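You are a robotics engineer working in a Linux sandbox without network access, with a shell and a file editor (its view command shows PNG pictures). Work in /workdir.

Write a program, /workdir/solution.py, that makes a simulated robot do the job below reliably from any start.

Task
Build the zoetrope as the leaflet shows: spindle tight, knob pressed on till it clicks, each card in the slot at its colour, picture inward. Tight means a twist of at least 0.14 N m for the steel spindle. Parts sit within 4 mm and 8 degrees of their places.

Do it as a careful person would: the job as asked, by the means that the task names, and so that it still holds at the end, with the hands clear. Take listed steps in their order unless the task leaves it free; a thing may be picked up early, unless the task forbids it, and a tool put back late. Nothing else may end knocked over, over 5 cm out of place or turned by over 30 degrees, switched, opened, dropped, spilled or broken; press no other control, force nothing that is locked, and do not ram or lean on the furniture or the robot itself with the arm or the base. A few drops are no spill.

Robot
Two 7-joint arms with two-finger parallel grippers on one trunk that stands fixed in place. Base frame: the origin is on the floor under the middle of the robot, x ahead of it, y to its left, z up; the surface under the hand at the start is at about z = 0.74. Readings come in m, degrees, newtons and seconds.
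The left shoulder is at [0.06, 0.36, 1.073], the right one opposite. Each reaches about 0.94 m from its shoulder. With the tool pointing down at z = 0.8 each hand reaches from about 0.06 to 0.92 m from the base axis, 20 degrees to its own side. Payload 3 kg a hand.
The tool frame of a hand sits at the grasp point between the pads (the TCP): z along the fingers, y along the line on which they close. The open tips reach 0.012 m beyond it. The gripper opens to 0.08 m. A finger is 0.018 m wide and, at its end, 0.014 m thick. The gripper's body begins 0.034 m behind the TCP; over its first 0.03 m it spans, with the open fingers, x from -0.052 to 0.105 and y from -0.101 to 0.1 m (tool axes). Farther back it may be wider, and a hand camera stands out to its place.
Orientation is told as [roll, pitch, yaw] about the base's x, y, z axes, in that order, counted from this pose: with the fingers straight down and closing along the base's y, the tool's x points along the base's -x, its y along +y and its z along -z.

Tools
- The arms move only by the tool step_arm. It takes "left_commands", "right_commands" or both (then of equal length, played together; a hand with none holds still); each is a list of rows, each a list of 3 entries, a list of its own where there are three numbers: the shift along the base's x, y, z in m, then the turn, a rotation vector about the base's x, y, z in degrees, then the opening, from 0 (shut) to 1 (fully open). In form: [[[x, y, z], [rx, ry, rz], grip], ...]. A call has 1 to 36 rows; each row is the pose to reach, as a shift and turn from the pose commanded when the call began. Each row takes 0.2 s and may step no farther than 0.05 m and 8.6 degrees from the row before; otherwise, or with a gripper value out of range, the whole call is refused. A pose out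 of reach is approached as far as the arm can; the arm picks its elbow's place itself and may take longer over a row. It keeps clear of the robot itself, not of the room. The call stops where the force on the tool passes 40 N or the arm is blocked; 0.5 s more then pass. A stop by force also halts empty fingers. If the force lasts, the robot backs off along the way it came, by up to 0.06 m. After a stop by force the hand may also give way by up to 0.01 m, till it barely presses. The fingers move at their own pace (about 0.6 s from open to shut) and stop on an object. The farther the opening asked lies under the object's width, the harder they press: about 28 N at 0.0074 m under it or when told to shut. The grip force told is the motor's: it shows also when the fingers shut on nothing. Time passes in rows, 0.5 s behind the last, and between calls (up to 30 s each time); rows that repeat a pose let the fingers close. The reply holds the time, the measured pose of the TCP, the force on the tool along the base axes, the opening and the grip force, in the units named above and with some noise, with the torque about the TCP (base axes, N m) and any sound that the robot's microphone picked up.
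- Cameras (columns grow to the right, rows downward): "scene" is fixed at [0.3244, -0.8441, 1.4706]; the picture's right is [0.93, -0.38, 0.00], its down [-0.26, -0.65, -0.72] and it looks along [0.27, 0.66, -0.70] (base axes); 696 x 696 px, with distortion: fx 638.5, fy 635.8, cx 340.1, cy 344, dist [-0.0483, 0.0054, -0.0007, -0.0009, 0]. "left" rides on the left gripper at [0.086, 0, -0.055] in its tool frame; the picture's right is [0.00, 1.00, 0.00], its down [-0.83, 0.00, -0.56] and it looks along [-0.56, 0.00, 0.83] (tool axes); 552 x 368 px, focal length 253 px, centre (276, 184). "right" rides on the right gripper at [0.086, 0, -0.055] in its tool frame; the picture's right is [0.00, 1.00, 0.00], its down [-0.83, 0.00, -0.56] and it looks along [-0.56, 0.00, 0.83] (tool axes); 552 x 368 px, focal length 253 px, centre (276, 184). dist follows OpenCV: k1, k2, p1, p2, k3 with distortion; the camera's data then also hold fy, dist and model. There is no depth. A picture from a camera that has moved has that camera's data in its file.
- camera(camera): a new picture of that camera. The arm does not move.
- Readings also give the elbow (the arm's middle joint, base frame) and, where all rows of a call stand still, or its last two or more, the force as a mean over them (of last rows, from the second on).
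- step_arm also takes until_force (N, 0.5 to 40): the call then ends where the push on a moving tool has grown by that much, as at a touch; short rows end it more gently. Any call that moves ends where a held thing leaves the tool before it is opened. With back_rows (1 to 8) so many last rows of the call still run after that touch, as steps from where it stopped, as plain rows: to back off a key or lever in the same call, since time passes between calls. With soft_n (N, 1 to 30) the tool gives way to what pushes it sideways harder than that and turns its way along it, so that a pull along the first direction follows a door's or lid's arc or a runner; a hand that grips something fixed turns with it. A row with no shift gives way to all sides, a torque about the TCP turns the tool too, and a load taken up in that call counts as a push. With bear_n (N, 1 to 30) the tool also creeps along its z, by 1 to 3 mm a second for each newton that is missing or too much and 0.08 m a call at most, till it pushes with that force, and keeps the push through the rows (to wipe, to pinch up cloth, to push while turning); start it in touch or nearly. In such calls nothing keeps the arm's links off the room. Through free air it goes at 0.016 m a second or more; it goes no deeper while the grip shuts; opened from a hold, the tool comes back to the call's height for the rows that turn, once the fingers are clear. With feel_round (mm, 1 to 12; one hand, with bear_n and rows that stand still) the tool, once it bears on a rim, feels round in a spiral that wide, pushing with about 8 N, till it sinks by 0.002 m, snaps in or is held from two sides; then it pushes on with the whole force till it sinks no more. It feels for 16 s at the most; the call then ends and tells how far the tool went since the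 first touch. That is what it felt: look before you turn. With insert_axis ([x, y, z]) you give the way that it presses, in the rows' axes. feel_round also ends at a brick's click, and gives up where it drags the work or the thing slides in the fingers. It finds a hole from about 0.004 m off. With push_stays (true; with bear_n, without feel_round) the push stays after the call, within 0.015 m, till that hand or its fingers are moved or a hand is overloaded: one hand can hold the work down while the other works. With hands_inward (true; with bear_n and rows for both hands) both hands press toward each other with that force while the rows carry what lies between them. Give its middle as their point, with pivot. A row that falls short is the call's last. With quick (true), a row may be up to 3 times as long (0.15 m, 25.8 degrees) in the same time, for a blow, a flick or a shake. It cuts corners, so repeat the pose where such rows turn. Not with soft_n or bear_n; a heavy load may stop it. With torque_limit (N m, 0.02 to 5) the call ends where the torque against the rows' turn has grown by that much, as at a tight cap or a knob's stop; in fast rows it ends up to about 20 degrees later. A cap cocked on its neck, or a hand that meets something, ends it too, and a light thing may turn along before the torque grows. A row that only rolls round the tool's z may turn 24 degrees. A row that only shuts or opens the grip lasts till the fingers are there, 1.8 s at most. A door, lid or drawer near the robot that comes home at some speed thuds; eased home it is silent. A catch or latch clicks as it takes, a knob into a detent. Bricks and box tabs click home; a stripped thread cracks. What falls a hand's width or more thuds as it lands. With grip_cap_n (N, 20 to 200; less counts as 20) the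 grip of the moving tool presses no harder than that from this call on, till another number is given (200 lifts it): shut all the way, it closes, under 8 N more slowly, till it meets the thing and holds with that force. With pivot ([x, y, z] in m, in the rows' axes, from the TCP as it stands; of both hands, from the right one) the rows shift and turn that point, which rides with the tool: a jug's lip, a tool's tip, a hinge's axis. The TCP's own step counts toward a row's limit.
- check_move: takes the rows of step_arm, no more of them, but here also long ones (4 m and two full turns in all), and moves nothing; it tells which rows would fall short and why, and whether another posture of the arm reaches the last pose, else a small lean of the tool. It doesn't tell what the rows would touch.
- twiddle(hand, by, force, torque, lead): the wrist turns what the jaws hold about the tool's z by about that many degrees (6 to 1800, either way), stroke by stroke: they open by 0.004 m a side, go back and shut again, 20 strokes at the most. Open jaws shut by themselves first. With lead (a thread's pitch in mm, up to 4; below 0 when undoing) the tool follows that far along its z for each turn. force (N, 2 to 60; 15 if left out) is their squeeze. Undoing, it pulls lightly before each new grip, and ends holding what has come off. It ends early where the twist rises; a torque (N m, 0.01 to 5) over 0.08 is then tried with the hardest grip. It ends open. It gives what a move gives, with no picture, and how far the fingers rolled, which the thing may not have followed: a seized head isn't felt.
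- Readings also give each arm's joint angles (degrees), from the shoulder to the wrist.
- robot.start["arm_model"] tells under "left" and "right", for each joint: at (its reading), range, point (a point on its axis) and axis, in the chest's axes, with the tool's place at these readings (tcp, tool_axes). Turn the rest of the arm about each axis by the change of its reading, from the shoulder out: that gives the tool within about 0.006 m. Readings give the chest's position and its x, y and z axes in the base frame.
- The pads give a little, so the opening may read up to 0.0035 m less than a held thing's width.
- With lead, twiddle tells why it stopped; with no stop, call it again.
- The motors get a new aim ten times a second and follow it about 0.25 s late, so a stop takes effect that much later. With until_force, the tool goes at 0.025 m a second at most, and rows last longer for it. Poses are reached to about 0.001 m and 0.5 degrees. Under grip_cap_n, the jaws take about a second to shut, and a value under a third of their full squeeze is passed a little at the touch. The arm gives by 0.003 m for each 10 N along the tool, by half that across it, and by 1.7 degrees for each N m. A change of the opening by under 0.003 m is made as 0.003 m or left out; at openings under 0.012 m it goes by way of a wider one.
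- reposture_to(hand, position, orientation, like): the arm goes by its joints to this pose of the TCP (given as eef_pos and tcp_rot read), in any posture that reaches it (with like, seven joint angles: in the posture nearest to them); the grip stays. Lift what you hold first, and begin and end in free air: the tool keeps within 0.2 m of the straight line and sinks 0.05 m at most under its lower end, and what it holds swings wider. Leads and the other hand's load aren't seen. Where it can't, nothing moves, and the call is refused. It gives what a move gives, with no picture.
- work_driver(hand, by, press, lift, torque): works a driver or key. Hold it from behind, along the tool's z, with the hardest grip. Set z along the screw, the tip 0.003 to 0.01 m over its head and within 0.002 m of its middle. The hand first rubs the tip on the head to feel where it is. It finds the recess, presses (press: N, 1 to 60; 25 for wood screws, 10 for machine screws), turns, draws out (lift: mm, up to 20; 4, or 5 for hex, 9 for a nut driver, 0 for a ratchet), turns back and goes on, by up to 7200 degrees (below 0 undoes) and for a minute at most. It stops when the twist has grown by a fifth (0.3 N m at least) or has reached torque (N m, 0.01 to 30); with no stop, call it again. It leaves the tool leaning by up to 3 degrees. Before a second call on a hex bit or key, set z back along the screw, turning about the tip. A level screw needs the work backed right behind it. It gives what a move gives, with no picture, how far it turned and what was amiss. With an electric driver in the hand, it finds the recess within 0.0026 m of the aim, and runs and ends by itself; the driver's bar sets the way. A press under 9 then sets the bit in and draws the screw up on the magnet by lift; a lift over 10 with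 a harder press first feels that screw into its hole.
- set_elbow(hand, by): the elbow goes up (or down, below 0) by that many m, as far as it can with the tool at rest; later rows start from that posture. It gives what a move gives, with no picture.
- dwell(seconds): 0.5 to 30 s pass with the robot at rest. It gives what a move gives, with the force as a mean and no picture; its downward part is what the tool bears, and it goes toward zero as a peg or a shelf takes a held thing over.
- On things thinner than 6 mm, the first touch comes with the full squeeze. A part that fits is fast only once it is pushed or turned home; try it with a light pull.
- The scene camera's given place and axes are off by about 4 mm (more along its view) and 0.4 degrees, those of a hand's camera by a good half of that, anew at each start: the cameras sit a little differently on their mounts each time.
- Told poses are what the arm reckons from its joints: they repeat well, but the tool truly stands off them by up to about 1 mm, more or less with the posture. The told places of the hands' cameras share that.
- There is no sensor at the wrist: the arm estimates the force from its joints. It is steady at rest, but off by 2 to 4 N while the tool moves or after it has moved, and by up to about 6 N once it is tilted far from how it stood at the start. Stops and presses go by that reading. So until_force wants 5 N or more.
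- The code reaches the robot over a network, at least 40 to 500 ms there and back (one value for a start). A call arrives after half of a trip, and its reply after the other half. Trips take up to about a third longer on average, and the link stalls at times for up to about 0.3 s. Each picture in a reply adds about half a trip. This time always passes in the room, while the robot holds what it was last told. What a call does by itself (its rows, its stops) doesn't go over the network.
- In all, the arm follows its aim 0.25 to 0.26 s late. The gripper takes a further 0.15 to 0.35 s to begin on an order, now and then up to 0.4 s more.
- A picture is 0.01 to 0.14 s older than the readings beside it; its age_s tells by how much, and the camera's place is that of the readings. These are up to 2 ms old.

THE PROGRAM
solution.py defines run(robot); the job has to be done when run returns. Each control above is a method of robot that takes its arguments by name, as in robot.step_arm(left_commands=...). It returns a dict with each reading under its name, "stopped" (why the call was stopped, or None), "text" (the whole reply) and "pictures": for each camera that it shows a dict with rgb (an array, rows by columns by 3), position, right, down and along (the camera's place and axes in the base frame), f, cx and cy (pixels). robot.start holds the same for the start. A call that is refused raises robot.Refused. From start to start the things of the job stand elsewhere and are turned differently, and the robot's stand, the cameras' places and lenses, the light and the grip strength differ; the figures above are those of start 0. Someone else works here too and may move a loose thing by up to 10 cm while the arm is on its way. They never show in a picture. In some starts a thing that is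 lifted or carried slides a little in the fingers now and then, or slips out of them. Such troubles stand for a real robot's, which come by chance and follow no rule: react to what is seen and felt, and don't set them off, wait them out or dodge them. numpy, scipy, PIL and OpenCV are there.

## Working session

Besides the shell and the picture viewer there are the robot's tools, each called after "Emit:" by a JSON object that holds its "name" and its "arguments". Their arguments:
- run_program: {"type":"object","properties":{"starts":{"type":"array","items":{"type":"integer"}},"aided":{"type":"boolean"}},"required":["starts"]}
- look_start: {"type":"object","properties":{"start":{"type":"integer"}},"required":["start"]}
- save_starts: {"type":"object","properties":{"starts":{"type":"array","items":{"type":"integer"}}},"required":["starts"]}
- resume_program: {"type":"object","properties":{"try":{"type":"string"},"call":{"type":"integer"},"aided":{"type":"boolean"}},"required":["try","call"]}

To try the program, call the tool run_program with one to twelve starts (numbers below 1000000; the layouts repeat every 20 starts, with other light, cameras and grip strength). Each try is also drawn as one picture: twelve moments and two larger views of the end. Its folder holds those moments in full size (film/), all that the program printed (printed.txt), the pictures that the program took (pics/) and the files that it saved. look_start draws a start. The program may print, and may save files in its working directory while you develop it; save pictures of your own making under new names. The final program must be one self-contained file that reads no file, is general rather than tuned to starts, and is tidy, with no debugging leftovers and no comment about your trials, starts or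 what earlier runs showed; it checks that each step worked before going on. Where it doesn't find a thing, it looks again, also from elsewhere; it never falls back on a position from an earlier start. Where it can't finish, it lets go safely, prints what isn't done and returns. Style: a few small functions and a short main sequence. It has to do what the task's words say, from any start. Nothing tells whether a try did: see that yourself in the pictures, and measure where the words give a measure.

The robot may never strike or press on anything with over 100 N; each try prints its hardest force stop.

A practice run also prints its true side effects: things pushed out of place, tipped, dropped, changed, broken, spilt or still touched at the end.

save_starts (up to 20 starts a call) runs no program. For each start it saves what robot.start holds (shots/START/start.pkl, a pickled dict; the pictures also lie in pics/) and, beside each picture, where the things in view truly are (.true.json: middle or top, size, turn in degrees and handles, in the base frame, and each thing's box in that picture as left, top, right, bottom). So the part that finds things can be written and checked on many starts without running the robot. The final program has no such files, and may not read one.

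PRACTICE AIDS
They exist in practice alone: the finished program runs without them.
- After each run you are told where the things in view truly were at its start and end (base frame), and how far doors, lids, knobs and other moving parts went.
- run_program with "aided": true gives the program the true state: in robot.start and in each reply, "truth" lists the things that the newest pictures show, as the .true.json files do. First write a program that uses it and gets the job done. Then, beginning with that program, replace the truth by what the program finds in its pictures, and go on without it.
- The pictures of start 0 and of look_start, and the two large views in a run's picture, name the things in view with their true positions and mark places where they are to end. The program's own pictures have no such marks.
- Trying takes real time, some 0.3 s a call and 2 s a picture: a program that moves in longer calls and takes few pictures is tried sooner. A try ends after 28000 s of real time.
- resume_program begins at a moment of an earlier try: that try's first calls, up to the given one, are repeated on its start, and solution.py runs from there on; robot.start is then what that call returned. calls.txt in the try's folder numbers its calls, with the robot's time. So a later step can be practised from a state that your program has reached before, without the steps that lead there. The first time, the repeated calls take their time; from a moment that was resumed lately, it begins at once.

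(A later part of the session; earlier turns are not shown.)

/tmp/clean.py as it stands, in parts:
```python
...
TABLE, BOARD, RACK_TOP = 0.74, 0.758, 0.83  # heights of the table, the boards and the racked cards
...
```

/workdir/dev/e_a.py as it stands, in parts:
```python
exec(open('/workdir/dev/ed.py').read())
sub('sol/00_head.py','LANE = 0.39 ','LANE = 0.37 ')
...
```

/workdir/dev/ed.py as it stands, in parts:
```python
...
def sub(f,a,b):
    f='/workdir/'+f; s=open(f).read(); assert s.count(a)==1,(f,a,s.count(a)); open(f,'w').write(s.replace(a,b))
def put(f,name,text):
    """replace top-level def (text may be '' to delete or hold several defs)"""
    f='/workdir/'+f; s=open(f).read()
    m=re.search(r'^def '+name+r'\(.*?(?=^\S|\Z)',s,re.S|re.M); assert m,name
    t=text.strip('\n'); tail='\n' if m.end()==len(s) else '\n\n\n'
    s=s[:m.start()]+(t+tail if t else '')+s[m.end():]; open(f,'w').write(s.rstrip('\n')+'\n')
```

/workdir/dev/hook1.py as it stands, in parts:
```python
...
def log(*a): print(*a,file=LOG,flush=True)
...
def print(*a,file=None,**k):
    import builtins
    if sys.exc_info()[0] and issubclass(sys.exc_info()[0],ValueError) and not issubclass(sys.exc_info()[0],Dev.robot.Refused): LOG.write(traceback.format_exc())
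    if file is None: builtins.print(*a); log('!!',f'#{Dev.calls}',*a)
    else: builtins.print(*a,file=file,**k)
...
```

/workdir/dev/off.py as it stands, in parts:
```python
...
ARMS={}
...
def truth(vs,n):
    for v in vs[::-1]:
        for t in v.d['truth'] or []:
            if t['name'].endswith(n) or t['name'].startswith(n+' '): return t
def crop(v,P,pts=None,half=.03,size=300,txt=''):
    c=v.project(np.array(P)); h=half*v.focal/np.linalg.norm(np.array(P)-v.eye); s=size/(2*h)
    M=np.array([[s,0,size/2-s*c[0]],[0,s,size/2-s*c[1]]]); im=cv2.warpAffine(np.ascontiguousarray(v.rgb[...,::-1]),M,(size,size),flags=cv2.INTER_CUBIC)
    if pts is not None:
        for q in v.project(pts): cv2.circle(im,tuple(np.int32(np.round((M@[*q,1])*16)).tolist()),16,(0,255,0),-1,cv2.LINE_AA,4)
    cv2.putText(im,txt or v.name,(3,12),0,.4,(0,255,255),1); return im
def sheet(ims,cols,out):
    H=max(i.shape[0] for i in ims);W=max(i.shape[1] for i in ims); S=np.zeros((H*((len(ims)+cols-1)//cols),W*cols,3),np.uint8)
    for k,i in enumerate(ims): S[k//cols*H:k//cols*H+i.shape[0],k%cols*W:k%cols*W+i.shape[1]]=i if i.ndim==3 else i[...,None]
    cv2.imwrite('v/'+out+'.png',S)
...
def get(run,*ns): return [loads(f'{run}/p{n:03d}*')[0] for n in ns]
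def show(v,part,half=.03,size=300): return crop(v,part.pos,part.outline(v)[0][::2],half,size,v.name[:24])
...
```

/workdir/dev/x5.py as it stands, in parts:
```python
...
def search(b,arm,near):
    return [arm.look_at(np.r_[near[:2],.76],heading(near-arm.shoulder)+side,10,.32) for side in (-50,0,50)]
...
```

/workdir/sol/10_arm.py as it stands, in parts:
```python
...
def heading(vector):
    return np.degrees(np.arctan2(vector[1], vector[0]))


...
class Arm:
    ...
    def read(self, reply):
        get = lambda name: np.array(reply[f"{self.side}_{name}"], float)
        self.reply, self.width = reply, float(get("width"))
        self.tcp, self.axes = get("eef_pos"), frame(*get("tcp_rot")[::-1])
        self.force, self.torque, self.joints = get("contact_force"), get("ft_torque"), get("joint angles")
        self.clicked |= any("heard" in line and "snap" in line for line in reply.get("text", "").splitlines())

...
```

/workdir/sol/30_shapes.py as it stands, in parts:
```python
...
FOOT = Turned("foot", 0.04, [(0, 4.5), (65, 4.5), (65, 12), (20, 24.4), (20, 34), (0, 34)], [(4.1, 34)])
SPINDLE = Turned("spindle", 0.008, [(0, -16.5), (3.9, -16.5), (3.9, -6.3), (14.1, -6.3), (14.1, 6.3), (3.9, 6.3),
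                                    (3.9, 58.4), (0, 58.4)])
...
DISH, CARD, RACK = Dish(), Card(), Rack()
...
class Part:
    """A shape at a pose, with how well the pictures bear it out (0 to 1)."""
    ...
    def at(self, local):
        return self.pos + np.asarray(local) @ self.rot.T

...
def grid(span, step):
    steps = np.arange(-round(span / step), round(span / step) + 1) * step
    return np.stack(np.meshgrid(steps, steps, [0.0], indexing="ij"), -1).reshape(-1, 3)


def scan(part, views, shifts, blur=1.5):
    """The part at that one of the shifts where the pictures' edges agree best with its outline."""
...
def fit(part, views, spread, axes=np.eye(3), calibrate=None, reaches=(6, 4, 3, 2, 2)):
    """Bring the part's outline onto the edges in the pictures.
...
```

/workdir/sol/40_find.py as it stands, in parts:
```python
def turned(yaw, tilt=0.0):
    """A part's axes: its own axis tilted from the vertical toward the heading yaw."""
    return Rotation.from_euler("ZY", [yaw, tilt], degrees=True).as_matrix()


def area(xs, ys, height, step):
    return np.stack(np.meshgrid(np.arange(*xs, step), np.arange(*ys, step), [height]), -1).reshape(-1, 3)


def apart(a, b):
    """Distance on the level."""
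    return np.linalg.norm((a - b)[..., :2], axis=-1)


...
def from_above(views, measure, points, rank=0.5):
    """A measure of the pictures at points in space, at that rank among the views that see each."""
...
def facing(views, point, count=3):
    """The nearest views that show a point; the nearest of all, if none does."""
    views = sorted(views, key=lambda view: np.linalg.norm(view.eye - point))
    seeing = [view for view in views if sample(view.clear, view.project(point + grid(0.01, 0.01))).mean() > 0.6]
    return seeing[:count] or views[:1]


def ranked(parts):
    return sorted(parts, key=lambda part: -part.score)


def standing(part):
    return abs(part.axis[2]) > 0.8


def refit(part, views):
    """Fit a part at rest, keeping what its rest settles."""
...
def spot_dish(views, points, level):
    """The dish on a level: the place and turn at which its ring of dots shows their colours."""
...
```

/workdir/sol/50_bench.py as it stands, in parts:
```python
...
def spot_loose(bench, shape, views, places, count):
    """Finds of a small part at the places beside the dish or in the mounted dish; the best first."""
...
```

```bash
cd /workdir && sed -n 1,75p runs/052_start217/log.txt | cut -c1-200
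```

```text
== survey #0 t0 real0
      swing 2 l [0.38 0.38 0.99] [ -5 -36   2 165   1  50  -5] park
   #14 p5 survey_parts foot [0.6724 0.051  0.74  ] s0.71 err[ 0.4 -5.   0. ] tilt0
      dish [ 0.7243 -0.3102  0.7538] s0.84 err[ 2.4 -2.2 -4.2] tilt0
      spindle [ 0.5097 -0.4056  0.7537] s0.33 err[ -41.6 -246.3   -9. ] tilt75 [0.33, 0.3, 0.27, 0.27, 0.15, 0.04]
      ring [ 0.5891 -0.4195  0.763 ] s0.62 err[ 1.1 -0.5  0. ] tilt0 [0.2]
      knob [ 0.5036 -0.4     0.767 ] s0.59 [0.12]
      swing 16 r [ 0.38 -0.38  0.99] [ -3 -36   0 165   0  50  -4] park
   #24 p9 survey_cards whi0 blu1 red2 ora3 bro4 gre5 tea6 bla7 pur8 pin9 yel10 gre11 rack [0.6224 0.3528 0.758 ] 0.72
== foot #24 t48.7 real168
      swing 26 l [0.38 0.38 0.99] [ -3 -36   0 165   0  50  -3] park
   #35 p12 shut_on foot [0.674  0.0546 0.74  ] s0.40 err[ 2.  -0.4  0. ] tilt0 w0.0409 ang[0. 0. 0.] held[ 0.1 -0.  36.1]
   #36 p13 regard err[ 2.  -0.2 -0. ] tilt0 -> foot [0.674  0.0548 0.74  ] s0.00 err[ 2.  -0.2 -0. ] tilt0 0.73 d [0. 0. 0.] pitch 0.2
== right camera #41 t81.6 real263
   #53 p19 calibrate foot [0.6383 0.0397 0.74  ] s0.85 err[ 0.3 -0.3  0. ] tilt0 [ 0.8  0.2 -6.2] [-0.04  0.02 -0.1 ]
== left camera #53 t96.0 real314
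      swing 55 r [ 0.38 -0.38  0.99] [ -4 -36   1 165   1  50  -4] park
   #67 p25 calibrate foot [0.6387 0.0392 0.74  ] s0.82 err[ 0.7 -0.8  0. ] tilt0 [0.  1.4 1.9] [0.03 0.12 0.06]
== spindle #67 t118.0 real378
      swing 69 l [0.38 0.38 0.99] [ -3 -36   0 165   0  50  -4] park
   #73 p27 inspect spindle [ 0.4757 -0.398   0.7543] s0.33 err[ -93.5 -211.2   -3.3] tilt75
   #77 p29 inspect spindle [ 0.4752 -0.3971  0.7551] s0.34 err[ -93.6 -210.3   -3.2] tilt75
   #89 p35 survey_parts foot [0.6385 0.04   0.74  ] s0.79 err[ 0.5 -0.   0. ] tilt0
      dish [ 0.722 -0.309  0.758] s0.83 err[ 0. -1.  0.] tilt0
      spindle [ 0.5562 -0.153   0.7555] s0.48 err[ 0.2 -0.7  0.9] tilt75 [0.32, 0.32, 0.29, 0.26, 0.19, 0.08]
      ring [ 0.5885 -0.4197  0.763 ] s0.64 err[ 0.5 -0.7  0. ] tilt0 []
      knob [ 0.5037 -0.4011  0.767 ] s0.65 []
   #93 p37 inspect spindle [ 0.5507 -0.1531  0.7552] s0.30 err[-2.1  2.4 -6. ] tilt75
   #97 p39 inspect spindle [ 0.55   -0.1546  0.7533] s0.32 err[-2.4  1.6 -7.4] tilt75
   #101 p41 inspect spindle [ 0.5153 -0.3956  0.7562] s0.34 err[ -38.1 -223.1  -13.3] tilt75
   #105 p43 inspect spindle [ 0.4631 -0.3829  0.7739] s0.33 err[-110.1 -197.1   20.3] tilt75
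   #123 p52 survey_parts foot [0.6383 0.04   0.74  ] s0.78 err[ 0.3 -0.   0. ] tilt0
      dish [ 0.722 -0.309  0.758] s0.85 err[ 0. -1.  0.] tilt0
      spindle [ 0.556  -0.1528  0.7556] s0.53 err[-0.  -0.5  1.1] tilt75 [0.35, 0.34, 0.31, 0.28, 0.13, 0.09]
      ring [ 0.5882 -0.4199  0.763 ] s0.68 err[ 0.2 -0.9  0. ] tilt0 [0.16]
      knob [ 0.5038 -0.401   0.767 ] s0.67 []
   #127 p54 inspect spindle [ 0.5533 -0.1501  0.7547] s0.35 err[-0.6  3.8 -6.3] tilt75
   #131 p56 inspect spindle [ 0.5504 -0.1541  0.7541] s0.34 err[-2.3  1.7 -6.8] tilt75
      swing 133 r [ 0.38 -0.38  0.99] [ -4 -35   0 165   0  50  -4] park
   #137 p58 inspect spindle [0.5889 0.336  0.775 ] s0.27 err[ 17.9 502.   36. ] tilt75
   #141 p60 inspect spindle [0.5888 0.3361 0.775 ] s0.31 err[ 17.8 502.1  36. ] tilt75
      swing 143 l [0.38 0.38 0.99] [ -3 -35   0 165   0  50  -4] park
   #147 p62 inspect spindle [ 0.4951 -0.3191  0.7549] s0.26 err[ -55.1 -156.2   -5.1] tilt75
   #151 p64 inspect spindle [ 0.5054 -0.4009  0.757 ] s0.26 err[ -65.6 -234.9   18. ] tilt75
      swing 167 r [0.34 0.07 1.03] [ 53  -3   4 129   0  55  12] go
   #171 p73 survey_parts foot [0.6383 0.0397 0.74  ] s0.76 err[ 0.3 -0.3  0. ] tilt0
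      dish [ 0.7218 -0.3089  0.758 ] s0.84 err[-0.2 -0.9  0. ] tilt0
      spindle [ 0.5009 -0.3991  0.765 ] s0.37 err[ -70.1 -233.1   26. ] tilt75 [0.34, 0.3, 0.28, 0.21, 0.18, 0.17]
      ring [ 0.5884 -0.4194  0.763 ] s0.64 err[ 0.4 -0.4  0. ] tilt0 [0.37]
      knob [ 0.5039 -0.4009  0.767 ] s0.75 [0.08, 0.05]
!! #171 spindle: the spindle is not to be found
!! #177 spindle: the spindle is not in its place
   #184 p78 inspect spindle [ 0.4752 -0.3975  0.7547] s0.35 err[ -94.6 -210.9   -1.9] tilt75
   #188 p80 inspect spindle [ 0.4743 -0.4093  0.7539] s0.34 err[ -96.7 -222.9   -1.3] tilt75
   #200 p86 survey_parts foot [0.6386 0.0397 0.74  ] s0.79 err[ 0.6 -0.3  0. ] tilt0
      dish [ 0.7219 -0.3092  0.758 ] s0.83 err[-0.1 -1.2  0. ] tilt0
      spindle [ 0.4745 -0.4067  0.7553] s0.33 err[ -95.2 -220.2   -0.5] tilt75 [0.27, 0.27, 0.26, 0.19, 0.19, 0.11]
      ring [ 0.5882 -0.4198  0.763 ] s0.62 err[ 0.2 -0.8  0. ] tilt0 []
      knob [ 0.5035 -0.4014  0.767 ] s0.66 [0.15]
   #204 p88 inspect spindle [ 0.5164 -0.3956  0.7552] s0.36 err[ -37.1 -223.   -14.3] tilt75
   #208 p90 inspect spindle [ 0.5155 -0.3955  0.7559] s0.36 err[ -38.  -222.8  -13.6] tilt75
      swing 210 r [ 0.38 -0.38  0.99] [ -3 -35   0 165   0  50  -3] park
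   #214 p92 inspect spindle [0.6307 0.0837 0.755 ] s0.27 err[ 61.3 229.3  -9.9] tilt75
   #218 p94 inspect spindle [0.6278 0.102  0.7743] s0.27 err[ 40.4 255.9   9.2] tilt75
      swing 220 l [0.38 0.38 0.99] [ -4 -35   0 165   0  50  -4] park
   #238 p103 survey_parts foot [0.6384 0.0396 0.74  ] s0.77 err[ 0.4 -0.4  0. ] tilt0
      dish [ 0.7219 -0.3092  0.758 ] s0.85 err[-0.1 -1.2  0. ] tilt0
      spindle [ 0.5559 -0.153   0.7564] s0.53 err[-0.3 -0.7  2.2] tilt75 [0.34, 0.32, 0.32, 0.29, 0.14, 0.1]
      ring [ 0.588 -0.42   0.763] s0.71 err[-0. -1.  0.] tilt0 [0.15]
      knob [ 0.5034 -0.4011  0.767 ] s0.68 []
   #242 p105 inspect spindle [ 0.5565 -0.1528  0.7551] s0.45 err[ 0.9 -0.5 -0.5] tilt75
   #247 p106 shut_on spindle [ 0.5561 -0.1525  0.7562] s0.55 err[-1.  -0.3  1.5] tilt75 w0.0137 ang[ 47.   0. -15.] held[ 0.1  0.  16.6]
   #248 p107 regard err[-0.7 -0.6  1.6] tilt75 -> spindle [ 0.5564 -0.1527  0.7563] s0.00 err[-0.7 -0.6  1.6] tilt75 0.48 d [0. 0. 0.] pitch 64.8
   #251 p108 regard err[ 1.1 -0.8  1.5] tilt90 -> spindle [ 0.5    -0.0198  1.0235] s0.00 err[ 1.1 -0.8  1.5] tilt90 0.48 d [0. 0. 0.] pitch 64.8
      swing 253 l [0.38 0.38 0.99] [ -4 -35   0 165   0  50  -3] park
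```

```bash
cd /workdir && sed -n 1,22p runs/051_start217/log.txt | cut -c1-200; diff sol_ctx10a/40_find.py sol/40_find.py; cat > dev/t_a.py <<'EOF'
exec(open('dev/off.py').read())
ims=[]
for n in (2,3,4,5,36,37,38,39,53,54,104,105):
    v=get('052_start217',n)[0]
    ims.append(crop(v,[.556,-.153,.7555],None,.07,300))
sheet(ims,4,'a')
EOF
python dev/t_a.py
```

```text
== survey #0 t0 real0
      swing 2 l [0.38 0.38 0.99] [ -5 -36   2 165   1  50  -5] park
   #14 p5 survey_parts foot [0.6722 0.0509 0.74  ] s0.71 err[ 0.2 -5.1  0. ] tilt0
      dish [ 0.7214 -0.3093  0.758 ] s0.70 err[-0.6 -1.3  0. ] tilt0
      spindle [ 0.5583 -0.153   0.7552] s0.56 err[ 2. -1.  1.] tilt75 [0.34, 0.31, 0.29, 0.27, 0.17]
      ring [ 0.5895 -0.4203  0.763 ] s0.71 err[ 1.5 -1.3  0. ] tilt0 [0.18]
      knob [ 0.5052 -0.4016  0.767 ] s0.68 [0.05]
      swing 16 r [ 0.38 -0.38  0.99] [ -3 -36   0 165   0  50  -4] park
   #24 p9 survey_cards whi0 blu1 red2 ora3 bro4 gre5 tea6 bla7 pur8 pin9 yel10 gre11 rack [0.6224 0.3529 0.758 ] 0.72
== foot #24 t43.2 real92
      swing 26 l [0.38 0.38 0.99] [ -3 -35   0 165   0  50  -3] park
   #35 p12 shut_on foot [0.6737 0.0548 0.74  ] s0.70 err[ 1.7 -1.2  0. ] tilt0 w0.0409 ang[0. 0. 0.] held[ 0.3 -0.  36.6]
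   #36 p13 regard err[ 1.7 -1.   0. ] tilt0 -> foot [0.6737 0.055  0.74  ] s0.00 err[ 1.7 -1.   0. ] tilt0 0.72 d [0. 0. 0.] pitch 0.0
== right camera #41 t75.8 real126
   #53 p19 calibrate foot [0.639  0.0397 0.74  ] s0.85 err[-0.  -1.3  0. ] tilt0 [ 0.6  0.3 -6.2] [-0.01  0.05 -0.2 ]
== left camera #53 t90.3 real151
      swing 55 r [ 0.38 -0.38  0.99] [ -4 -36   0 165   0  50  -3] park
   #67 p25 calibrate foot [0.6394 0.0394 0.74  ] s0.82 err[ 0.4 -1.6  0. ] tilt0 [0.2 1.1 2. ] [-0.06  0.09  0.14]
== spindle #67 t112.2 real180
      swing 69 l [0.38 0.38 0.99] [ -3 -35   0 165   0  50  -4] park
   #73 p27 inspect spindle [ 0.5538 -0.1503  0.754 ] s0.40 err[-0.3  3.2 -6.4] tilt75
!! #77 spindle: the fingers met something before the spindle
60c60
<     return abs(part.axis[2]) > 0.9
---
>     return abs(part.axis[2]) > 0.8
68a69,70
>     if abs(part.axis[2]) < 0.9999:
>         return fit(part, views, [0.004] * 3 + [4, 4, 4 * (part.shape is DISH)], reaches=(8, 6, 4, 3, 2, 2))
77,78c79,91
< def rests(shape, levels):
<     """The ways a small part can come to rest: the height of its origin and its axes."""
---
> def tipped(part, tilt, yaw, rise):
>     """A part tipped toward a heading and raised."""
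>     return Part(part.shape, part.pos + rise * UP, turned(yaw, tilt) @ turned(-yaw) @ part.rot)
> 
> 
> def best_of(trials, views, span):
>     """The best fit of a part near any of some poses."""
>     trials = ranked(scan(trial, views, grid(span, 0.002), 2.0) for trial in trials)
>     return ranked(refit(trial, views) for trial in trials[:4])[0]
> 
> 
> def rests(shape, level):
>     """The ways a small part can come to rest on a level: the height of its origin and its axes."""
80,81c93,94
<         lying = [(TABLE + 0.015, 101), (TABLE + 0.015, 78), (BOARD + 0.015, 101)]
<         return [(BOARD + 0.007, turned(0))] + [(z, turned(yaw, tilt)) for z, tilt in lying for yaw in range(0, 360, 12)]
---
>         lying = [(level + 0.015, turned(yaw, tilt)) for tilt in (78, 101) for yaw in range(0, 360, 12)]
>         return [(level + z, turned(0)) for z in (0.007, 0.017)] + lying  # its stub in a hole, or on the level
83,84c96
<     on_edge = [(0.012, turned(yaw, 90)) for yaw in range(0, 180, 15)]
<     return [(level + z, rot) for level in levels for z, rot in flat + on_edge]
---
>     return [(level + z, rot) for z, rot in flat + [(0.012, turned(yaw, 90)) for yaw in range(0, 180, 15)]]
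94,97c106,107
<         near = facing(views, spot)
<         trials = ranked(scan(Part(shape, [*spot[:2], z], rot), near, grid(0.012, 0.002), 2.0)
<                         for z, rot in rests(shape, levels))
<         finds.append(ranked(refit(trial, near) for trial in trials[:4])[0])
---
>         trials = [Part(shape, [*spot[:2], z], rot) for level in levels for z, rot in rests(shape, level)]
>         finds.append(best_of(trials, facing(views, spot), 0.012))
126a137,148
> def spot_loose_dish(views, points):
>     """The dish, flat on the table or the board or with one side up on something."""
>     flats = [spot_dish(views, points, level) for level in (BOARD, TABLE)]
>     flat = ranked(flats)[0]
>     if flat.score > 0.72:
>         return flat
>     trials = [tipped(dish, tilt, yaw, DISH.radius * np.sin(np.radians(tilt)))
>               for dish in flats for tilt in (4, 9, 15, 22, 30) for yaw in range(0, 360, 30)]
>     aslant = best_of(trials, facing(views, flat.pos), 0.016)
>     return aslant if aslant.score > flat.score + 0.05 else flat
> 
> 
212a235,241
> 
> 
> def spot_gripped(arm, part, view, swivel):
>     """A part in its own hand's picture and tool frame, near where a swivel between the pads and a slide put it."""
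>     part = arm.carried(Part(part.shape, turned(0, swivel) @ part.pos, turned(0, swivel) @ part.rot))
>     part = scan(part, [view], np.arange(0.002, -0.015, -0.0005)[:, None] * UP, 1.0)
>     return arm.in_tool(fit(part, [view], [0.0007, 0.0003, 0.002, 0.3, 1, 0], arm.axes, reaches=(4, 3, 2, 2)))
```

View /workdir/v/a.png

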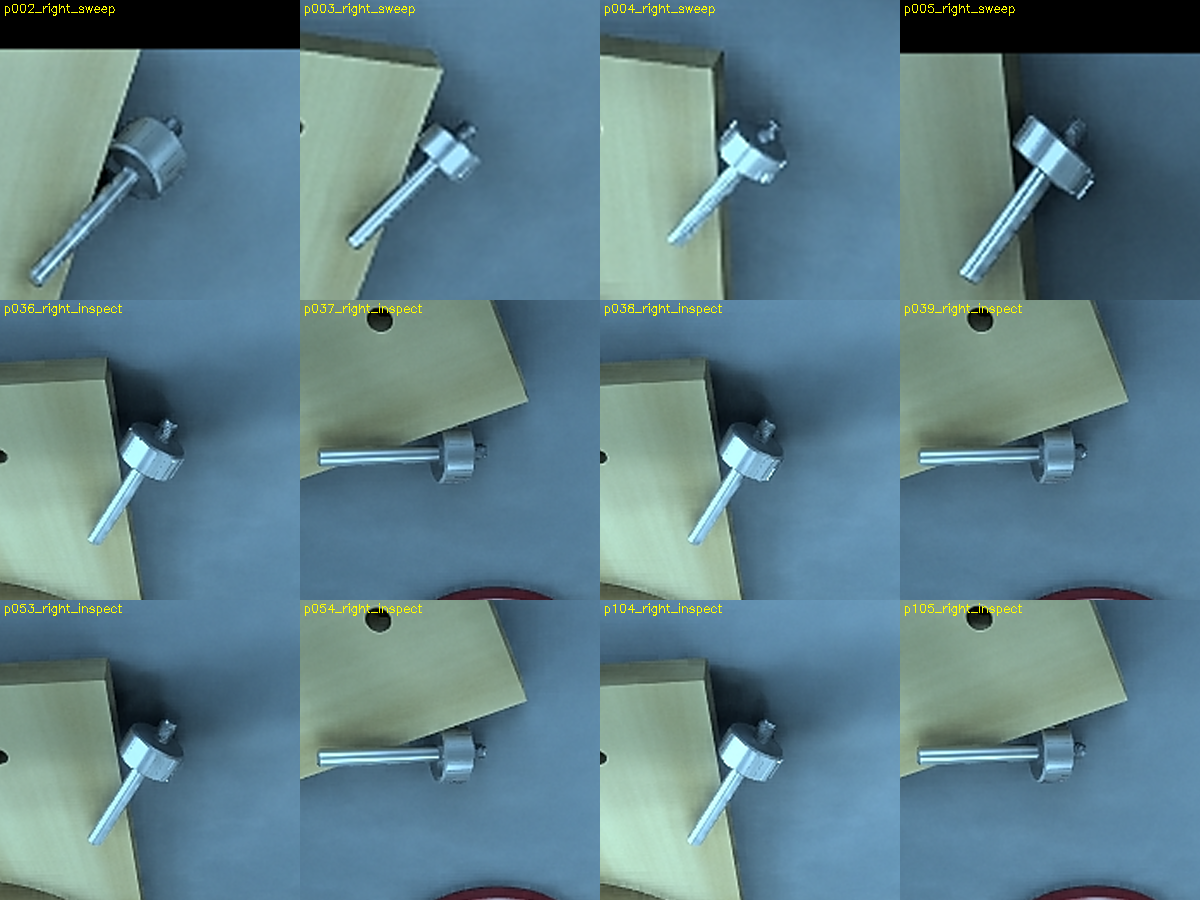

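```bash
cd /workdir && nproc && cat > dev/t_sp.py <<'EOF'
exec(open('dev/off.py').read())
import re,multiprocessing as mp
cv2.setNumThreads(1)
if len(sys.argv)>2: exec(open(sys.argv[2]).read())
class B: built=[]
def cases():
    for run in sorted(glob.glob('runs/04[134]_start*')+glob.glob('runs/05[12]_start*')):
        if not os.path.exists(run+'/log.txt'): continue
        L=open(run+'/log.txt').read().split('\n'); n=0
        for i,l in enumerate(L):
            m=re.search(r' p(\d+) inspect spindle',l)
            if m and sys.argv[1]=='i' and n<6: n+=1; yield run[5:],[int(m[1])-1,int(m[1])]
            m=re.search(r' p(\d+) survey_parts',l)
            if m and sys.argv[1]=='s' and n<2 and 'spindle' in L[i+2]: n+=1; yield run[5:],list(range(int(m[1])-5,int(m[1])+1))
def one(c):
    ARMS.clear(); vs=get(c[0],*c[1]); t=truth(vs,'spindle')
    if not t: return
    f=truth(vs,'foot'); d=truth(vs,'dish'); t0=time.time()
    B.foot=Part(FOOT,np.r_[f['centre'][:2],TABLE] if f else [.6,.5,TABLE]); B.dish=Part(DISH,np.r_[d['centre'][:2],BOARD] if d else [2,2,BOARD])
    if len(vs)==2:
        mid=vs[0].eye+.19*vs[0].axes[:,2]
        if apart(np.array(t['centre']),mid)>.08: return
        r=spot_loose(B,SPINDLE,vs,np.r_[mid[:2],.765]+grid(.12,.002),3)
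    else:
        if not vs[0].arm.mount.any(): fit(spot_dish(vs,area((0.42, 0.86), (-0.64, 0.16), 0, 0.006),BOARD), vs, [0.004, 0.004, 0, 0, 0, 3], calibrate=vs[0].arm)
        r=spot_loose(B,SPINDLE,vs,area((0.39, 0.82), (-0.62, 0.16), 0.76, 0.002),6)
    e=(r[0].at([0,0,.021])-t['centre'])*1000
    return c,t['tilt'],r[0].score,e,np.degrees(np.arccos(r[0].axis[2])),max([q.score for q in r if apart(q.at([0,0,.021]),np.array(t['centre']))>.03]+[0]),time.time()-t0
R=[r for r in mp.Pool(os.cpu_count()).map(one,list(cases()),1) if r]
for c,tt,s,e,ti,s2,dt in R:
    if np.linalg.norm(e)>(3 if len(c[1])==2 else 5) or s<.45: print(c[0],c[1][-1],'true',tt,f's{s:.2f}',e.round(1),f'tilt{ti:.0f} other {s2:.2f}')
print(len(R),'cases; mean score',np.mean([r[2] for r in R]).round(3),'false max',np.sort([r[5] for r in R])[-5:].round(2),'time',np.mean([r[6] for r in R]).round(1))
EOF
export OMP_NUM_THREADS=1 OPENBLAS_NUM_THREADS=1; time python dev/t_sp.py i; time python dev/t_sp.py s
```

```text
2
044_start117 27 true 75 s0.39 [-1.9 -0.4 -0.1] tilt78 other 0.14
051_start202 40 true 101 s0.44 [-2.7  1.1  1.5] tilt98 other 0.00
051_start211 45 true 101 s0.40 [ 1.2  0.5 -0.7] tilt102 other 0.10
051_start217 27 true 75 s0.34 [-2.4  1.6 -6.6] tilt94 other 0.30
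051_start217 33 true 75 s0.29 [-3.3  1.7 -6.5] tilt94 other 0.26
052_start200 44 true 101 s0.42 [-0.9  0.1  1. ] tilt99 other 0.27
052_start205 35 true 0 s0.26 [-25.1  35.7 -42.5] tilt102 other 0.26
052_start217 37 true 75 s0.30 [-2.1  2.4 -6.2] tilt94 other 0.26
052_start217 39 true 75 s0.31 [-2.2  2.1 -5.9] tilt93 other 0.27
80 cases; mean score 0.564 false max [0.33 0.33 0.35 0.39 0.4 ] time 2.3
043_start23 5 true 73 s0.44 [-1.6 -0.6  0.2] tilt72 other 0.06
044_start109 5 true 101 s0.42 [ 2.8  2.8 -0.9] tilt101 other 0.29
044_start116 5 true 0 s0.67 [-5.   0.2  0. ] tilt0 other 0.27
044_start119 5 true 180 s0.69 [-154.5  198.7   37. ] tilt0 other 0.69
051_start202 38 true 101 s0.40 [-1.6  1.8  3.1] tilt94 other 0.21
051_start211 43 true 101 s0.33 [ 2.2 -0.2 -1.3] tilt104 other 0.21
051_start215 43 true 101 s0.41 [1.2 0.6 0.5] tilt99 other 0.31
052_start200 38 true 101 s0.41 [  44.9 -359.1   12.6] tilt116 other 0.41
65 cases; mean score 0.585 false max [0.35 0.36 0.37 0.41 0.69] time 9.4
real	1m35.566s
user	3m0.646s
sys	0m1.216s

real	5m9.198s
user	9m49.735s
sys	0m9.846s
```

```bash
cd /workdir && cat > /tmp/v1.py <<'EOF'
def rests(shape, level):
    lying = [(level + 0.015, turned(yaw, tilt)) for tilt in (76, 101) for yaw in range(0, 360, 6)]
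    return [(level + z, turned(0)) for z in (0.007, 0.017)] + lying
EOF
cat > /tmp/v2.py <<'EOF'
def best_of(trials, views, span):
    trials = ranked(scan(trial, views, grid(span, 0.002), 2.0) for trial in trials)
    if trials[0].shape is SPINDLE:
        trials = ranked(scan(Part(t.shape, t.pos, turned(yaw) @ t.rot @ turned(0, tilt)), views, grid(0.002, 0.001), 1.5)
                        for t in trials[:10] for yaw in (-4, 0, 4) for tilt in (-4, 0, 4))
    return ranked(refit(trial, views) for trial in trials[:4])[0]
EOF
export OMP_NUM_THREADS=1 OPENBLAS_NUM_THREADS=1; time python dev/t_sp.py i /tmp/v1.py; time python dev/t_sp.py i /tmp/v2.py
```

```text
051_start202 40 true 101 s0.44 [-2.7  1.1  1.5] tilt98 other 0.00
051_start211 45 true 101 s0.40 [ 1.2  0.5 -0.7] tilt102 other 0.10
051_start217 27 true 75 s0.34 [-2.4  1.6 -6.6] tilt94 other 0.28
051_start217 33 true 75 s0.28 [-18.2   4.2  15.5] tilt82 other 0.27
052_start200 44 true 101 s0.44 [-0.9  0.4 -0.4] tilt102 other 0.27
052_start205 35 true 0 s0.29 [-24.5  37.9 -44.5] tilt109 other 0.29
052_start217 37 true 75 s0.30 [-2.1  2.4 -6.2] tilt94 other 0.26
052_start217 39 true 75 s0.31 [-2.2  2.1 -5.9] tilt93 other 0.27
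80 cases; mean score 0.567 false max [0.32 0.33 0.35 0.41 0.42] time 4.1
051_start211 45 true 101 s0.39 [ 1.2  0.6 -0.6] tilt102 other 0.10
051_start217 27 true 75 s0.34 [-2.2  1.  -6.1] tilt92 other 0.33
051_start217 33 true 75 s0.32 [-3.   0.6 -5.9] tilt92 other 0.27
052_start200 44 true 101 s0.42 [-0.9  0.1  0.9] tilt99 other 0.31
052_start205 35 true 0 s0.38 [ 6.   5.4 -7.2] tilt0 other 0.28
052_start217 37 true 75 s0.30 [-2.3  2.  -5.8] tilt93 other 0.26
052_start217 39 true 75 s0.40 [-0.4  2.9 -5.3] tilt89 other 0.27
80 cases; mean score 0.585 false max [0.34 0.35 0.35 0.41 0.41] time 3.3
real	2m46.330s
user	5m25.708s
sys	0m1.195s

real	2m15.282s
user	4m23.670s
sys	0m1.128s
```

```bash
cd /workdir && cat > dev/t_a.py <<'EOF'
exec(open('dev/off.py').read())
ims=[]
for run,ns in (('052_start217',(36,37)),('051_start217',(26,27))):
    ARMS.clear(); vs=get(run,*ns); t=truth(vs,'spindle'); print(t['centre'],t['yaw'],t['tilt'])
    mid=vs[0].eye+.19*vs[0].axes[:,2]
    points=np.r_[mid[:2],.765]+grid(.12,.002)
    values = from_above(vs, glitter, points); hi=values.max()
    for k in range(3):
        spot=points[values.argmax()]; print('spot',spot,values.max()); values[apart(points,spot)<.02]=0
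        trials=[Part(SPINDLE,[*spot[:2],z],rot) for level in (TABLE,BOARD) for z,rot in rests(SPINDLE,level)]
        tr=ranked(scan(trial, vs, grid(.012, 0.002), 2.0) for trial in trials)
        for q in tr[:5]:
            r=refit(q,vs); print('  ',q.pos,f'{heading(q.axis):.0f} {np.degrees(np.arccos(q.axis[2])):.0f} {q.score:.2f} ->',r.pos,f'{heading(r.axis):.0f} {np.degrees(np.arccos(r.axis[2])):.0f} {r.score:.2f}')
    c=np.array(t['centre']); p=Part(SPINDLE,[.556,-.153,.7555],turned(heading(c-[.556,-.153,0]),75)); 
    print('true',scan(p,vs,grid(.004,.001),2.).score,refit(p,vs).score,heading(p.axis))
    ims+=[show(v,refit(p,vs),.07) for v in vs]+[crop(v,p.pos,None,.07) for v in vs]
sheet(ims,4,'a')
EOF
python dev/t_a.py
```

```text
[0.571, -0.166, 0.76] 101.0 75
spot [ 0.5361 -0.2209  0.765 ] 0.35533598
   [ 0.5241 -0.2109  0.755 ] -132 78 0.13 -> [ 0.5258 -0.2127  0.7544] -137 76 0.07
   [ 0.5241 -0.2089  0.755 ] -120 101 0.11 -> [ 0.5246 -0.2119  0.7553] -121 103 0.07
   [ 0.5241 -0.2089  0.755 ] -144 78 0.11 -> [ 0.5261 -0.211   0.7544] -147 77 0.06
   [ 0.5261 -0.2089  0.755 ] -132 101 0.10 -> [ 0.5263 -0.2116  0.7538] -135 99 0.06
   [ 0.5441 -0.2129  0.755 ] 12 101 0.09 -> [ 0.5452 -0.2126  0.7562] 13 103 0.06
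spot [ 0.5361 -0.1589  0.765 ] 0.30528542
   [ 0.5361 -0.1489  0.755 ] -36 78 0.31 -> [ 0.5362 -0.1508  0.7559] -36 76 0.24
   [ 0.5341 -0.1489  0.773 ] -36 78 0.30 -> [ 0.5362 -0.1487  0.7729] -37 82 0.27
   [ 0.5481 -0.1529  0.755 ] -24 101 0.29 -> [ 0.5507 -0.1532  0.7552] -30 94 0.30
   [ 0.5401 -0.1669  0.773 ] -24 101 0.27 -> [ 0.5431 -0.1655  0.7721] -27 98 0.23
   [ 0.5461 -0.1609  0.773 ] -36 101 0.24 -> [ 0.5468 -0.1616  0.7737] -37 96 0.26
spot [ 0.5121 -0.1669  0.765 ] 0.17784978
   [ 0.5081 -0.1789  0.755 ] -108 78 0.23 -> [ 0.5071 -0.1774  0.7554] -101 85 0.26
   [ 0.5241 -0.1569  0.773 ] -24 101 0.21 -> [ 0.525  -0.158   0.7722] -21 101 0.16
   [ 0.5021 -0.1789  0.755 ] -96 78 0.21 -> [ 0.5065 -0.1774  0.7559] -99 88 0.25
   [ 0.5061 -0.1769  0.755 ] -96 101 0.20 -> [ 0.5065 -0.1774  0.7559] -99 89 0.26
   [ 0.5161 -0.1669  0.755 ] -108 101 0.19 -> [ 0.5173 -0.1678  0.7543] -109 103 0.15
true 0.49036355741853543 0.4787835467742869 -40.914383220025336
[0.571, -0.166, 0.76] 101.0 75
spot [ 0.536  -0.2222  0.765 ] 0.31549624
   [ 0.524  -0.2102  0.755 ] -132 78 0.13 -> [ 0.5268 -0.2116  0.7538] -134 76 0.07
   [ 0.524  -0.2102  0.755 ] -120 101 0.11 -> [ 0.5243 -0.2126  0.7552] -122 104 0.07
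   [ 0.524  -0.2102  0.755 ] -144 78 0.10 -> [ 0.526  -0.2115  0.7546] -147 76 0.06
   [ 0.542  -0.2162  0.773 ] 24 101 0.10 -> [ 0.5431 -0.2159  0.7727] 24 102 0.07
   [ 0.544  -0.2122  0.755 ] 12 101 0.10 -> [ 0.5422 -0.2111  0.7544] 14 95 0.06
spot [ 0.536  -0.1602  0.765 ] 0.28749073
   [ 0.534  -0.1502  0.773 ] -36 78 0.31 -> [ 0.5371 -0.1489  0.7725] -37 82 0.29
   [ 0.536  -0.1502  0.755 ] -36 78 0.31 -> [ 0.536  -0.151   0.7556] -36 77 0.24
   [ 0.548  -0.1542  0.755 ] -24 101 0.29 -> [ 0.5503 -0.1541  0.7547] -29 94 0.34
   [ 0.54   -0.1662  0.773 ] -24 101 0.28 -> [ 0.5428 -0.165   0.7744] -26 101 0.23
   [ 0.546  -0.1602  0.773 ] -36 101 0.25 -> [ 0.5473 -0.162   0.7733] -37 96 0.25
spot [ 0.624  -0.2702  0.765 ] 0.1710763
   [ 0.634  -0.2822  0.773 ] 48 101 0.31 -> [ 0.6351 -0.2822  0.7735] 49 103 0.27
   [ 0.636  -0.2822  0.773 ] 60 101 0.29 -> [ 0.6346 -0.2827  0.7738] 58 100 0.26
   [ 0.626  -0.2742  0.773 ] 36 101 0.29 -> [ 0.6242 -0.2731  0.7743] 40 92 0.27
   [ 0.636  -0.2742  0.773 ] 48 78 0.28 -> [ 0.6374 -0.2744  0.773 ] 47 81 0.30
   [ 0.628  -0.2822  0.773 ] 60 78 0.27 -> [ 0.6256 -0.2816  0.774 ] 66 74 0.25
true 0.49243063788977126 0.4866305327317176 -40.914383220025336
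```

```bash
cd /workdir && python - <<'EOF'
exec(open('dev/ed.py').read())
put('sol/40_find.py','best_of','''def best_of(trials, views, span):
    """The best fit of a part near any of some poses."""
    trials = ranked(scan(trial, views, grid(span, max(span / 8, 0.002)), 2.0) for trial in trials)
    if trials[0].shape is SPINDLE:  # its long shaft calls for finer steps
        trials = [Part(SPINDLE, trial.pos, turned(yaw) @ trial.rot @ turned(0, tilt * (not standing(trial))))
                  for trial in trials[:10] for yaw, tilt in product((-4, 0, 4), repeat=2)]
        trials = ranked(scan(trial, views, grid(0.002, 0.001)) for trial in trials)
    return ranked(refit(trial, views) for trial in trials[:4])[0]
''')
sub('sol/40_find.py',"finds.append(best_of(trials, facing(views, spot), 0.012))","finds.append(best_of(trials, facing(views, spot), 0.024 if shape is SPINDLE else 0.012))")
sub('sol/40_find.py',"    if flat.score > 0.72:\n","    if flat.score > 0.72 or not views[0].arm.mount.any():  # only a calibrated camera tells a tilt\n")
EOF
export OMP_NUM_THREADS=1 OPENBLAS_NUM_THREADS=1; time python dev/t_sp.py i; time python dev/t_sp.py s
```

```text
051_start202 40 true 101 s0.45 [-1.4  1.5  2. ] tilt96 other 0.00
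051_start211 45 true 101 s0.39 [ 1.2  0.5 -0.7] tilt102 other 0.10
052_start200 44 true 101 s0.43 [-1. -0.  1.] tilt100 other 0.31
80 cases; mean score 0.584 false max [0.35 0.39 0.41 0.41 0.41] time 3.9
Still running in the background as job /tmp/bash_jobs.1000/8e106fb669b9 (pid 12735).
real	2m37.687s
user	5m7.408s
sys	0m1.028s
```

```bash
cd /workdir && grep -A1 "lay_flat" runs/0[3-5]*/log.txt | grep -v "^--" | cut -c1-230 | awk '/lay_flat/{printf "\n%s",$0; next} /REACH/{printf "  REACH"; next}' | sed 's/runs\///; s/\/log.txt: *//' | uniq | head -70; cat /tmp/bash_jobs.1000/8e106fb669b9/stdout
```

```text
031_start10swing 188 r [ 0.48 -0.15  0.99] [-33 -29  60 157 -51   4 -88] lay_flat
031_start4swing 191 r [ 0.45 -0.07  0.99] [-14 -17  53 150 -62  23 -73] lay_flat
041_start14swing 175 r [ 0.48 -0.15  0.99] [-32 -28  59 157 -52   5 -88] lay_flat
041_start6swing 234 r [ 0.48 -0.15  0.99] [-32 -28  59 157 -51   4 -88] lay_flat
043_start24swing 191 r [ 0.48 -0.05  0.99] [-21  -9  62 143 -67  28 -70] lay_flat
044_start104swing 191 r [ 0.45 -0.07  0.99] [-14 -17  53 150 -62  22 -73] lay_flat
044_start106swing 228 r [ 0.48 -0.15  0.99] [-34 -29  61 158 -50   3 -89] lay_flat
044_start110swing 188 r [ 0.48 -0.15  0.99] [-32 -28  59 157 -53   5 -87] lay_flat
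051_start202swing 321 r [ 0.45 -0.1   0.99] [-16 -21  53 154 -59  17 -77] lay_flat
051_start202swing 328 r [ 0.45 -0.1   0.99] [-16 -21  53 154 -61  17 -76] lay_flat
052_start206swing 354 r [ 0.48 -0.17  0.99] [-34 -30  57 160 -50   1 -92] lay_flat  REACH
052_start206swing 361 r [ 0.48 -0.17  0.99] [-35 -31  59 161 -47   0 -94] lay_flat  REACH
052_start206swing 368 r [ 0.48 -0.17  0.99] [-34 -30  57 160 -49   1 -93] lay_flat  REACH
052_start206swing 375 r [ 0.48 -0.17  0.99] [-34 -30  58 160 -50   1 -92] lay_flat  REACH
052_start206swing 382 r [ 0.48 -0.17  0.99] [-35 -31  59 160 -47   0 -94] lay_flat  REACH
052_start206swing 389 r [ 0.48 -0.17  0.99] [-34 -30  58 160 -47   0 -94] lay_flat  REACH
052_start208swing 379 r [ 0.45 -0.12  0.99] [-20 -26  52 157 -57  12 -80] lay_flat
052_start211swing 340 r [ 0.48 -0.15  0.99] [-32 -28  60 157 -50   5 -89] lay_flat
052_start211swing 470 r [ 0.45 -0.15  0.99] [-26 -32  57 162 -40   4 -96] lay_flat
051_start202 40 true 101 s0.45 [-1.4  1.5  2. ] tilt96 other 0.00
051_start211 45 true 101 s0.39 [ 1.2  0.5 -0.7] tilt102 other 0.10
052_start200 44 true 101 s0.43 [-1. -0.  1.] tilt100 other 0.31
80 cases; mean score 0.584 false max [0.35 0.39 0.41 0.41 0.41] time 3.9
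```

```bash
cd /workdir && cat > dev/t_a.py <<'EOF'
exec(open('dev/off.py').read())
ims=[]
for n in (60,61,62,63,67,68,69,75):
    v=get('052_start210',n)[0]
    ims.append(crop(v,[.489,-.412,.752],None,.07,300))
sheet(ims,4,'a')
EOF
python dev/t_a.py; sed -n 262,272p runs/052_start210/calls.txt | cut -c1-300; grep -n -B12 -A3 "STOP" runs/052_start211/log.txt | cut -c1-220 | head -60
```

```text
262 529.8 s step_arm
263 530.0 s camera
264 533.3 s step_arm
265 533.5 s camera
266 537.9 s step_arm
267 538.1 s camera
268 539.5 s step_arm
269 541.5 s step_arm
270 544.4 s step_arm
271 545.7 s step_arm
272 547.3 s reposture_to
47-   #150 p51 watch_base foot [ 0.6003 -0.0506  0.74  ] s0.55 err[ 0.3 -0.6  0. ] tilt0
48-   #152 p51 shut_on spindle [ 0.6003 -0.0506  0.7881] s0.56 err[ 0.3 -0.6  1.1] tilt0 w0.0075 ang[230.   0.   0.] held[ 0.4 -0.  36.6]
49-   #159 p52 watch_base foot [ 0.6004 -0.0502  0.74  ] s0.55 err[ 0.4 -0.2  0. ] tilt0
50-   #161 p52 shut_on spindle [ 0.6004 -0.0502  0.7872] s0.55 err[ 0.4 -0.2  1.2] tilt0 w0.0077 ang[230.   0.   0.] held[ 0.2 -0.  36.5]
51-   #168 p53 watch_base foot [ 0.6003 -0.0505  0.74  ] s0.55 err[ 0.3 -0.5  0. ] tilt0
52-   #170 p53 shut_on spindle [ 0.6003 -0.0505  0.7863] s0.56 err[ 0.3 -0.5  1.3] tilt0 w0.0075 ang[230.   0.   0.] held[ 0.2 -0.  36.2]
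53-   #177 p54 watch_base foot [ 0.6004 -0.0503  0.74  ] s0.54 err[-0.6 -0.3  0. ] tilt0
54-   #179 p54 shut_on spindle [ 0.6004 -0.0503  0.7848] s0.55 err[ 0.4 -0.3  1.8] tilt0 w0.0077 ang[230.   0.   0.] held[-0.1 -0.  36.8]
55-   #186 p55 watch_base foot [ 0.6005 -0.0503  0.74  ] s0.54 err[-0.5 -0.3  0. ] tilt0
56-   #188 p55 shut_on spindle [ 0.6005 -0.0503  0.7842] s0.54 err[ 0.5 -0.3  2.2] tilt0 w0.0077 ang[230.   0.   0.] held[-0.4  0.  35.9]
57-   #195 p56 watch_base foot [ 0.6006 -0.0501  0.74  ] s0.53 err[-0.4 -0.1  0. ] tilt0
58-   #197 p56 shut_on spindle [ 0.6006 -0.0501  0.783 ] s0.51 err[-0.4 -0.1  2. ] tilt0 w0.0075 ang[230.   0.   0.] held[ 0.1 -0.  35.9]
59:      STOP 199 stopped in row 3 (right hand): the force on the tool passed its limit at 40 N (the readings are from after the stop); the commanded pose is now the measured one
60-!! #199 screwing: the right arm stopped in row 3 (right hand): the force on the tool passed its limit at 40 N (the readings are from after the stop); the commanded pose is now the measured one
61-   #205 p57 watch_base foot [ 0.5996 -0.0497  0.74  ] s0.57 err[-0.4  0.3  0. ] tilt0
62-   #207 p57 shut_on spindle [ 0.5996 -0.0497  0.783 ] s0.44 err[-0.4  0.3  2. ] tilt0 w0.0075 ang[230.   0.   0.] held[-0.3 -0.  36.3]
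```

View /workdir/v/a.png

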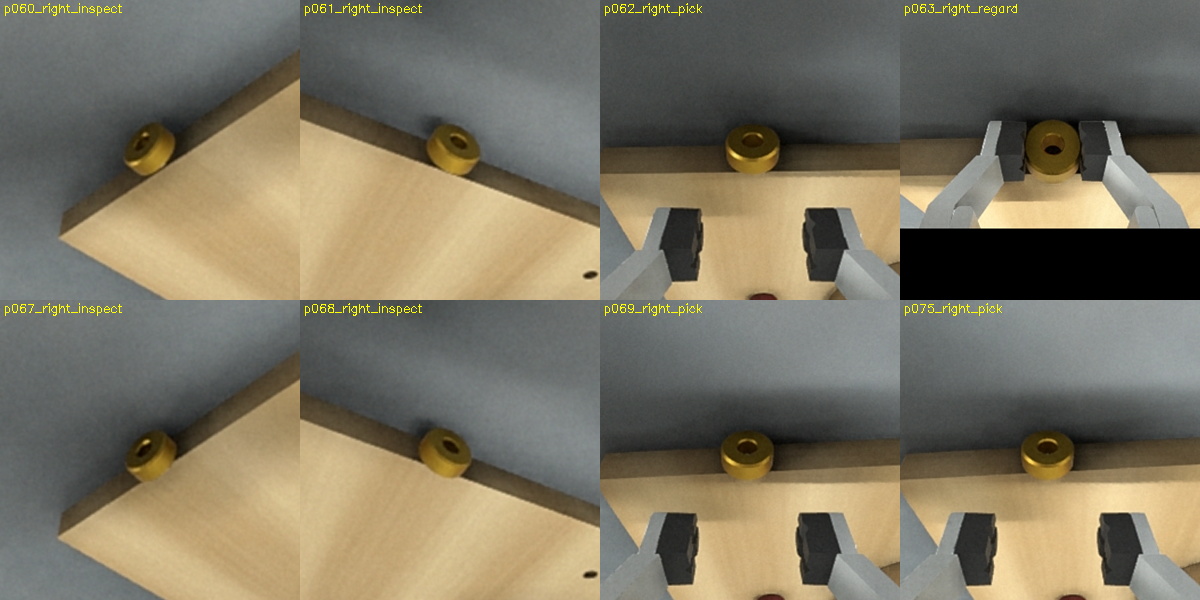

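```bash
cd /workdir && grep -n -B10 -A8 "does not reach" runs/052_start211/log.txt | cut -c1-300; grep -h "REACH" runs/052_start*/log.txt | cut -c1-200 | grep -v "joint 6 at its end" | head; cat /tmp/bash_jobs.1000/8e106fb669b9/stdout
```

```text
84-   #284 p80 inspect ring [0.7786 0.2007 0.7526] s0.30 err[495.6 302.7   0.6] tilt90
85-      swing 286 l [0.38 0.38 0.99] [ -3 -35   0 165   0  50  -3] park
86-   #290 p82 inspect ring [ 0.6022 -0.2819  0.7513] s0.12 err[ 319.2 -179.9   -0.7] tilt90
87-   #294 p84 inspect ring [ 0.5631 -0.2797  0.7508] s0.13 err[ 280.1 -177.7   -1.2] tilt90
88-      swing 312 r [0.48 0.03 1.03] [ 53   7 -10 116   2  57  12] go
89-   #314 p93 survey_parts foot [ 0.5994 -0.0501  0.74  ] s0.63 err[-0.6 -0.1  0. ] tilt0
90-      dish [ 0.7423 -0.4536  0.758 ] s0.79 err[ 1.3 -0.6  0. ] tilt0
91-      ring [ 0.2821 -0.1022  0.7537] s0.62 err[-0.9 -0.2  1.7] tilt90 [0.22, 0.17, 0.14, 0.07, 0.06]
92-      knob [ 0.515  -0.4926  0.767 ] s0.75 [0.11, 0.11]
93-      REACH 317 right row 7 (row 7: the arm would meet the robot's body; short by 0.005 m and 8.0 degrees) [0.2631, -0.1273, 0.8628] [0.0, -9.9, 52.9] [87.2, -17.9, -56.6, 173.7, -58.5, 13.1, 34.8]
94:!! #317 ring: the right arm does not reach
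95-      REACH 318 right row 1 (row 1: the arm would meet the robot's body; short by 0.003 m and 0.0 degrees) [0.2632, -0.1274, 0.8627] [-0.1, -9.9, 52.8] [87.2, -17.8, -56.5, 173.7, -58.6, 13.1, 35.0]
96-      swing 322 r [ 0.6  -0.05  1.03] [ 30  15   0 105   0  60 -23] go
97-!! #326 ring: the ring is not in its place
98-   #331 p99 inspect ring [ 0.2826 -0.102   0.7534] s0.65 err[-0.4 -0.   1.4] tilt90
99-   #336 p100 shut_on ring [ 0.2826 -0.1021  0.7537] s0.71 err[-0.4 -0.1  1.7] tilt90 w0.023 ang[90. -8.  0.] held[0.5 0.  3.7]
100-   #337 p101 regard err[-0.3 -0.1  1.7] tilt90 -> ring [ 0.2827 -0.1021  0.7537] s0.00 err[-0.3 -0.1  1.7] tilt90 0.65 d [0. 0. 0.] pitch -98.0
101-      swing 340 r [ 0.48 -0.15  0.99] [-32 -28  60 157 -50   5 -89] lay_flat
102-      swing 348 r [ 0.43 -0.14  1.03] [  1 -32  34 162 -46  17 -94] go
      REACH 317 right row 7 (row 7: the arm would meet the robot's body; short by 0.005 m and 8.0 degrees) [0.2631, -0.1273, 0.8628] [0.0, -9.9, 52.9] [87.2, -17.9, -56.6, 173.7, -58.5, 13.1, 34.8]
      REACH 318 right row 1 (row 1: the arm would meet the robot's body; short by 0.003 m and 0.0 degrees) [0.2632, -0.1274, 0.8627] [-0.1, -9.9, 52.8] [87.2, -17.8, -56.5, 173.7, -58.6, 13.1, 35.0]
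051_start202 40 true 101 s0.45 [-1.4  1.5  2. ] tilt96 other 0.00
051_start211 45 true 101 s0.39 [ 1.2  0.5 -0.7] tilt102 other 0.10
052_start200 44 true 101 s0.43 [-1. -0.  1.] tilt100 other 0.31
80 cases; mean score 0.584 false max [0.35 0.39 0.41 0.41 0.41] time 3.9
043_start23 5 true 73 s0.44 [-1.5 -0.6  0.2] tilt73 other 0.07
043_start24 5 true 82 s0.45 [-2.7  0.7 -0.7] tilt82 other 0.17
044_start109 5 true 101 s0.42 [ 2.8  2.8 -0.9] tilt101 other 0.29
044_start116 5 true 0 s0.67 [-5.   0.2  0. ] tilt0 other 0.28
044_start119 5 true 180 s0.70 [-154.5  198.7   37. ] tilt0 other 0.70
051_start202 38 true 101 s0.41 [-0.2  0.6  0.4] tilt103 other 0.23
051_start211 43 true 101 s0.37 [-4.8  1.6 -0.1] tilt99 other 0.22
051_start215 43 true 101 s0.41 [1.2 0.6 0.5] tilt99 other 0.25
052_start200 38 true 101 s0.44 [  54.7 -367.8   -6.4] tilt119 other 0.44
65 cases; mean score 0.588 false max [0.36 0.38 0.39 0.44 0.7 ] time 14.7
```

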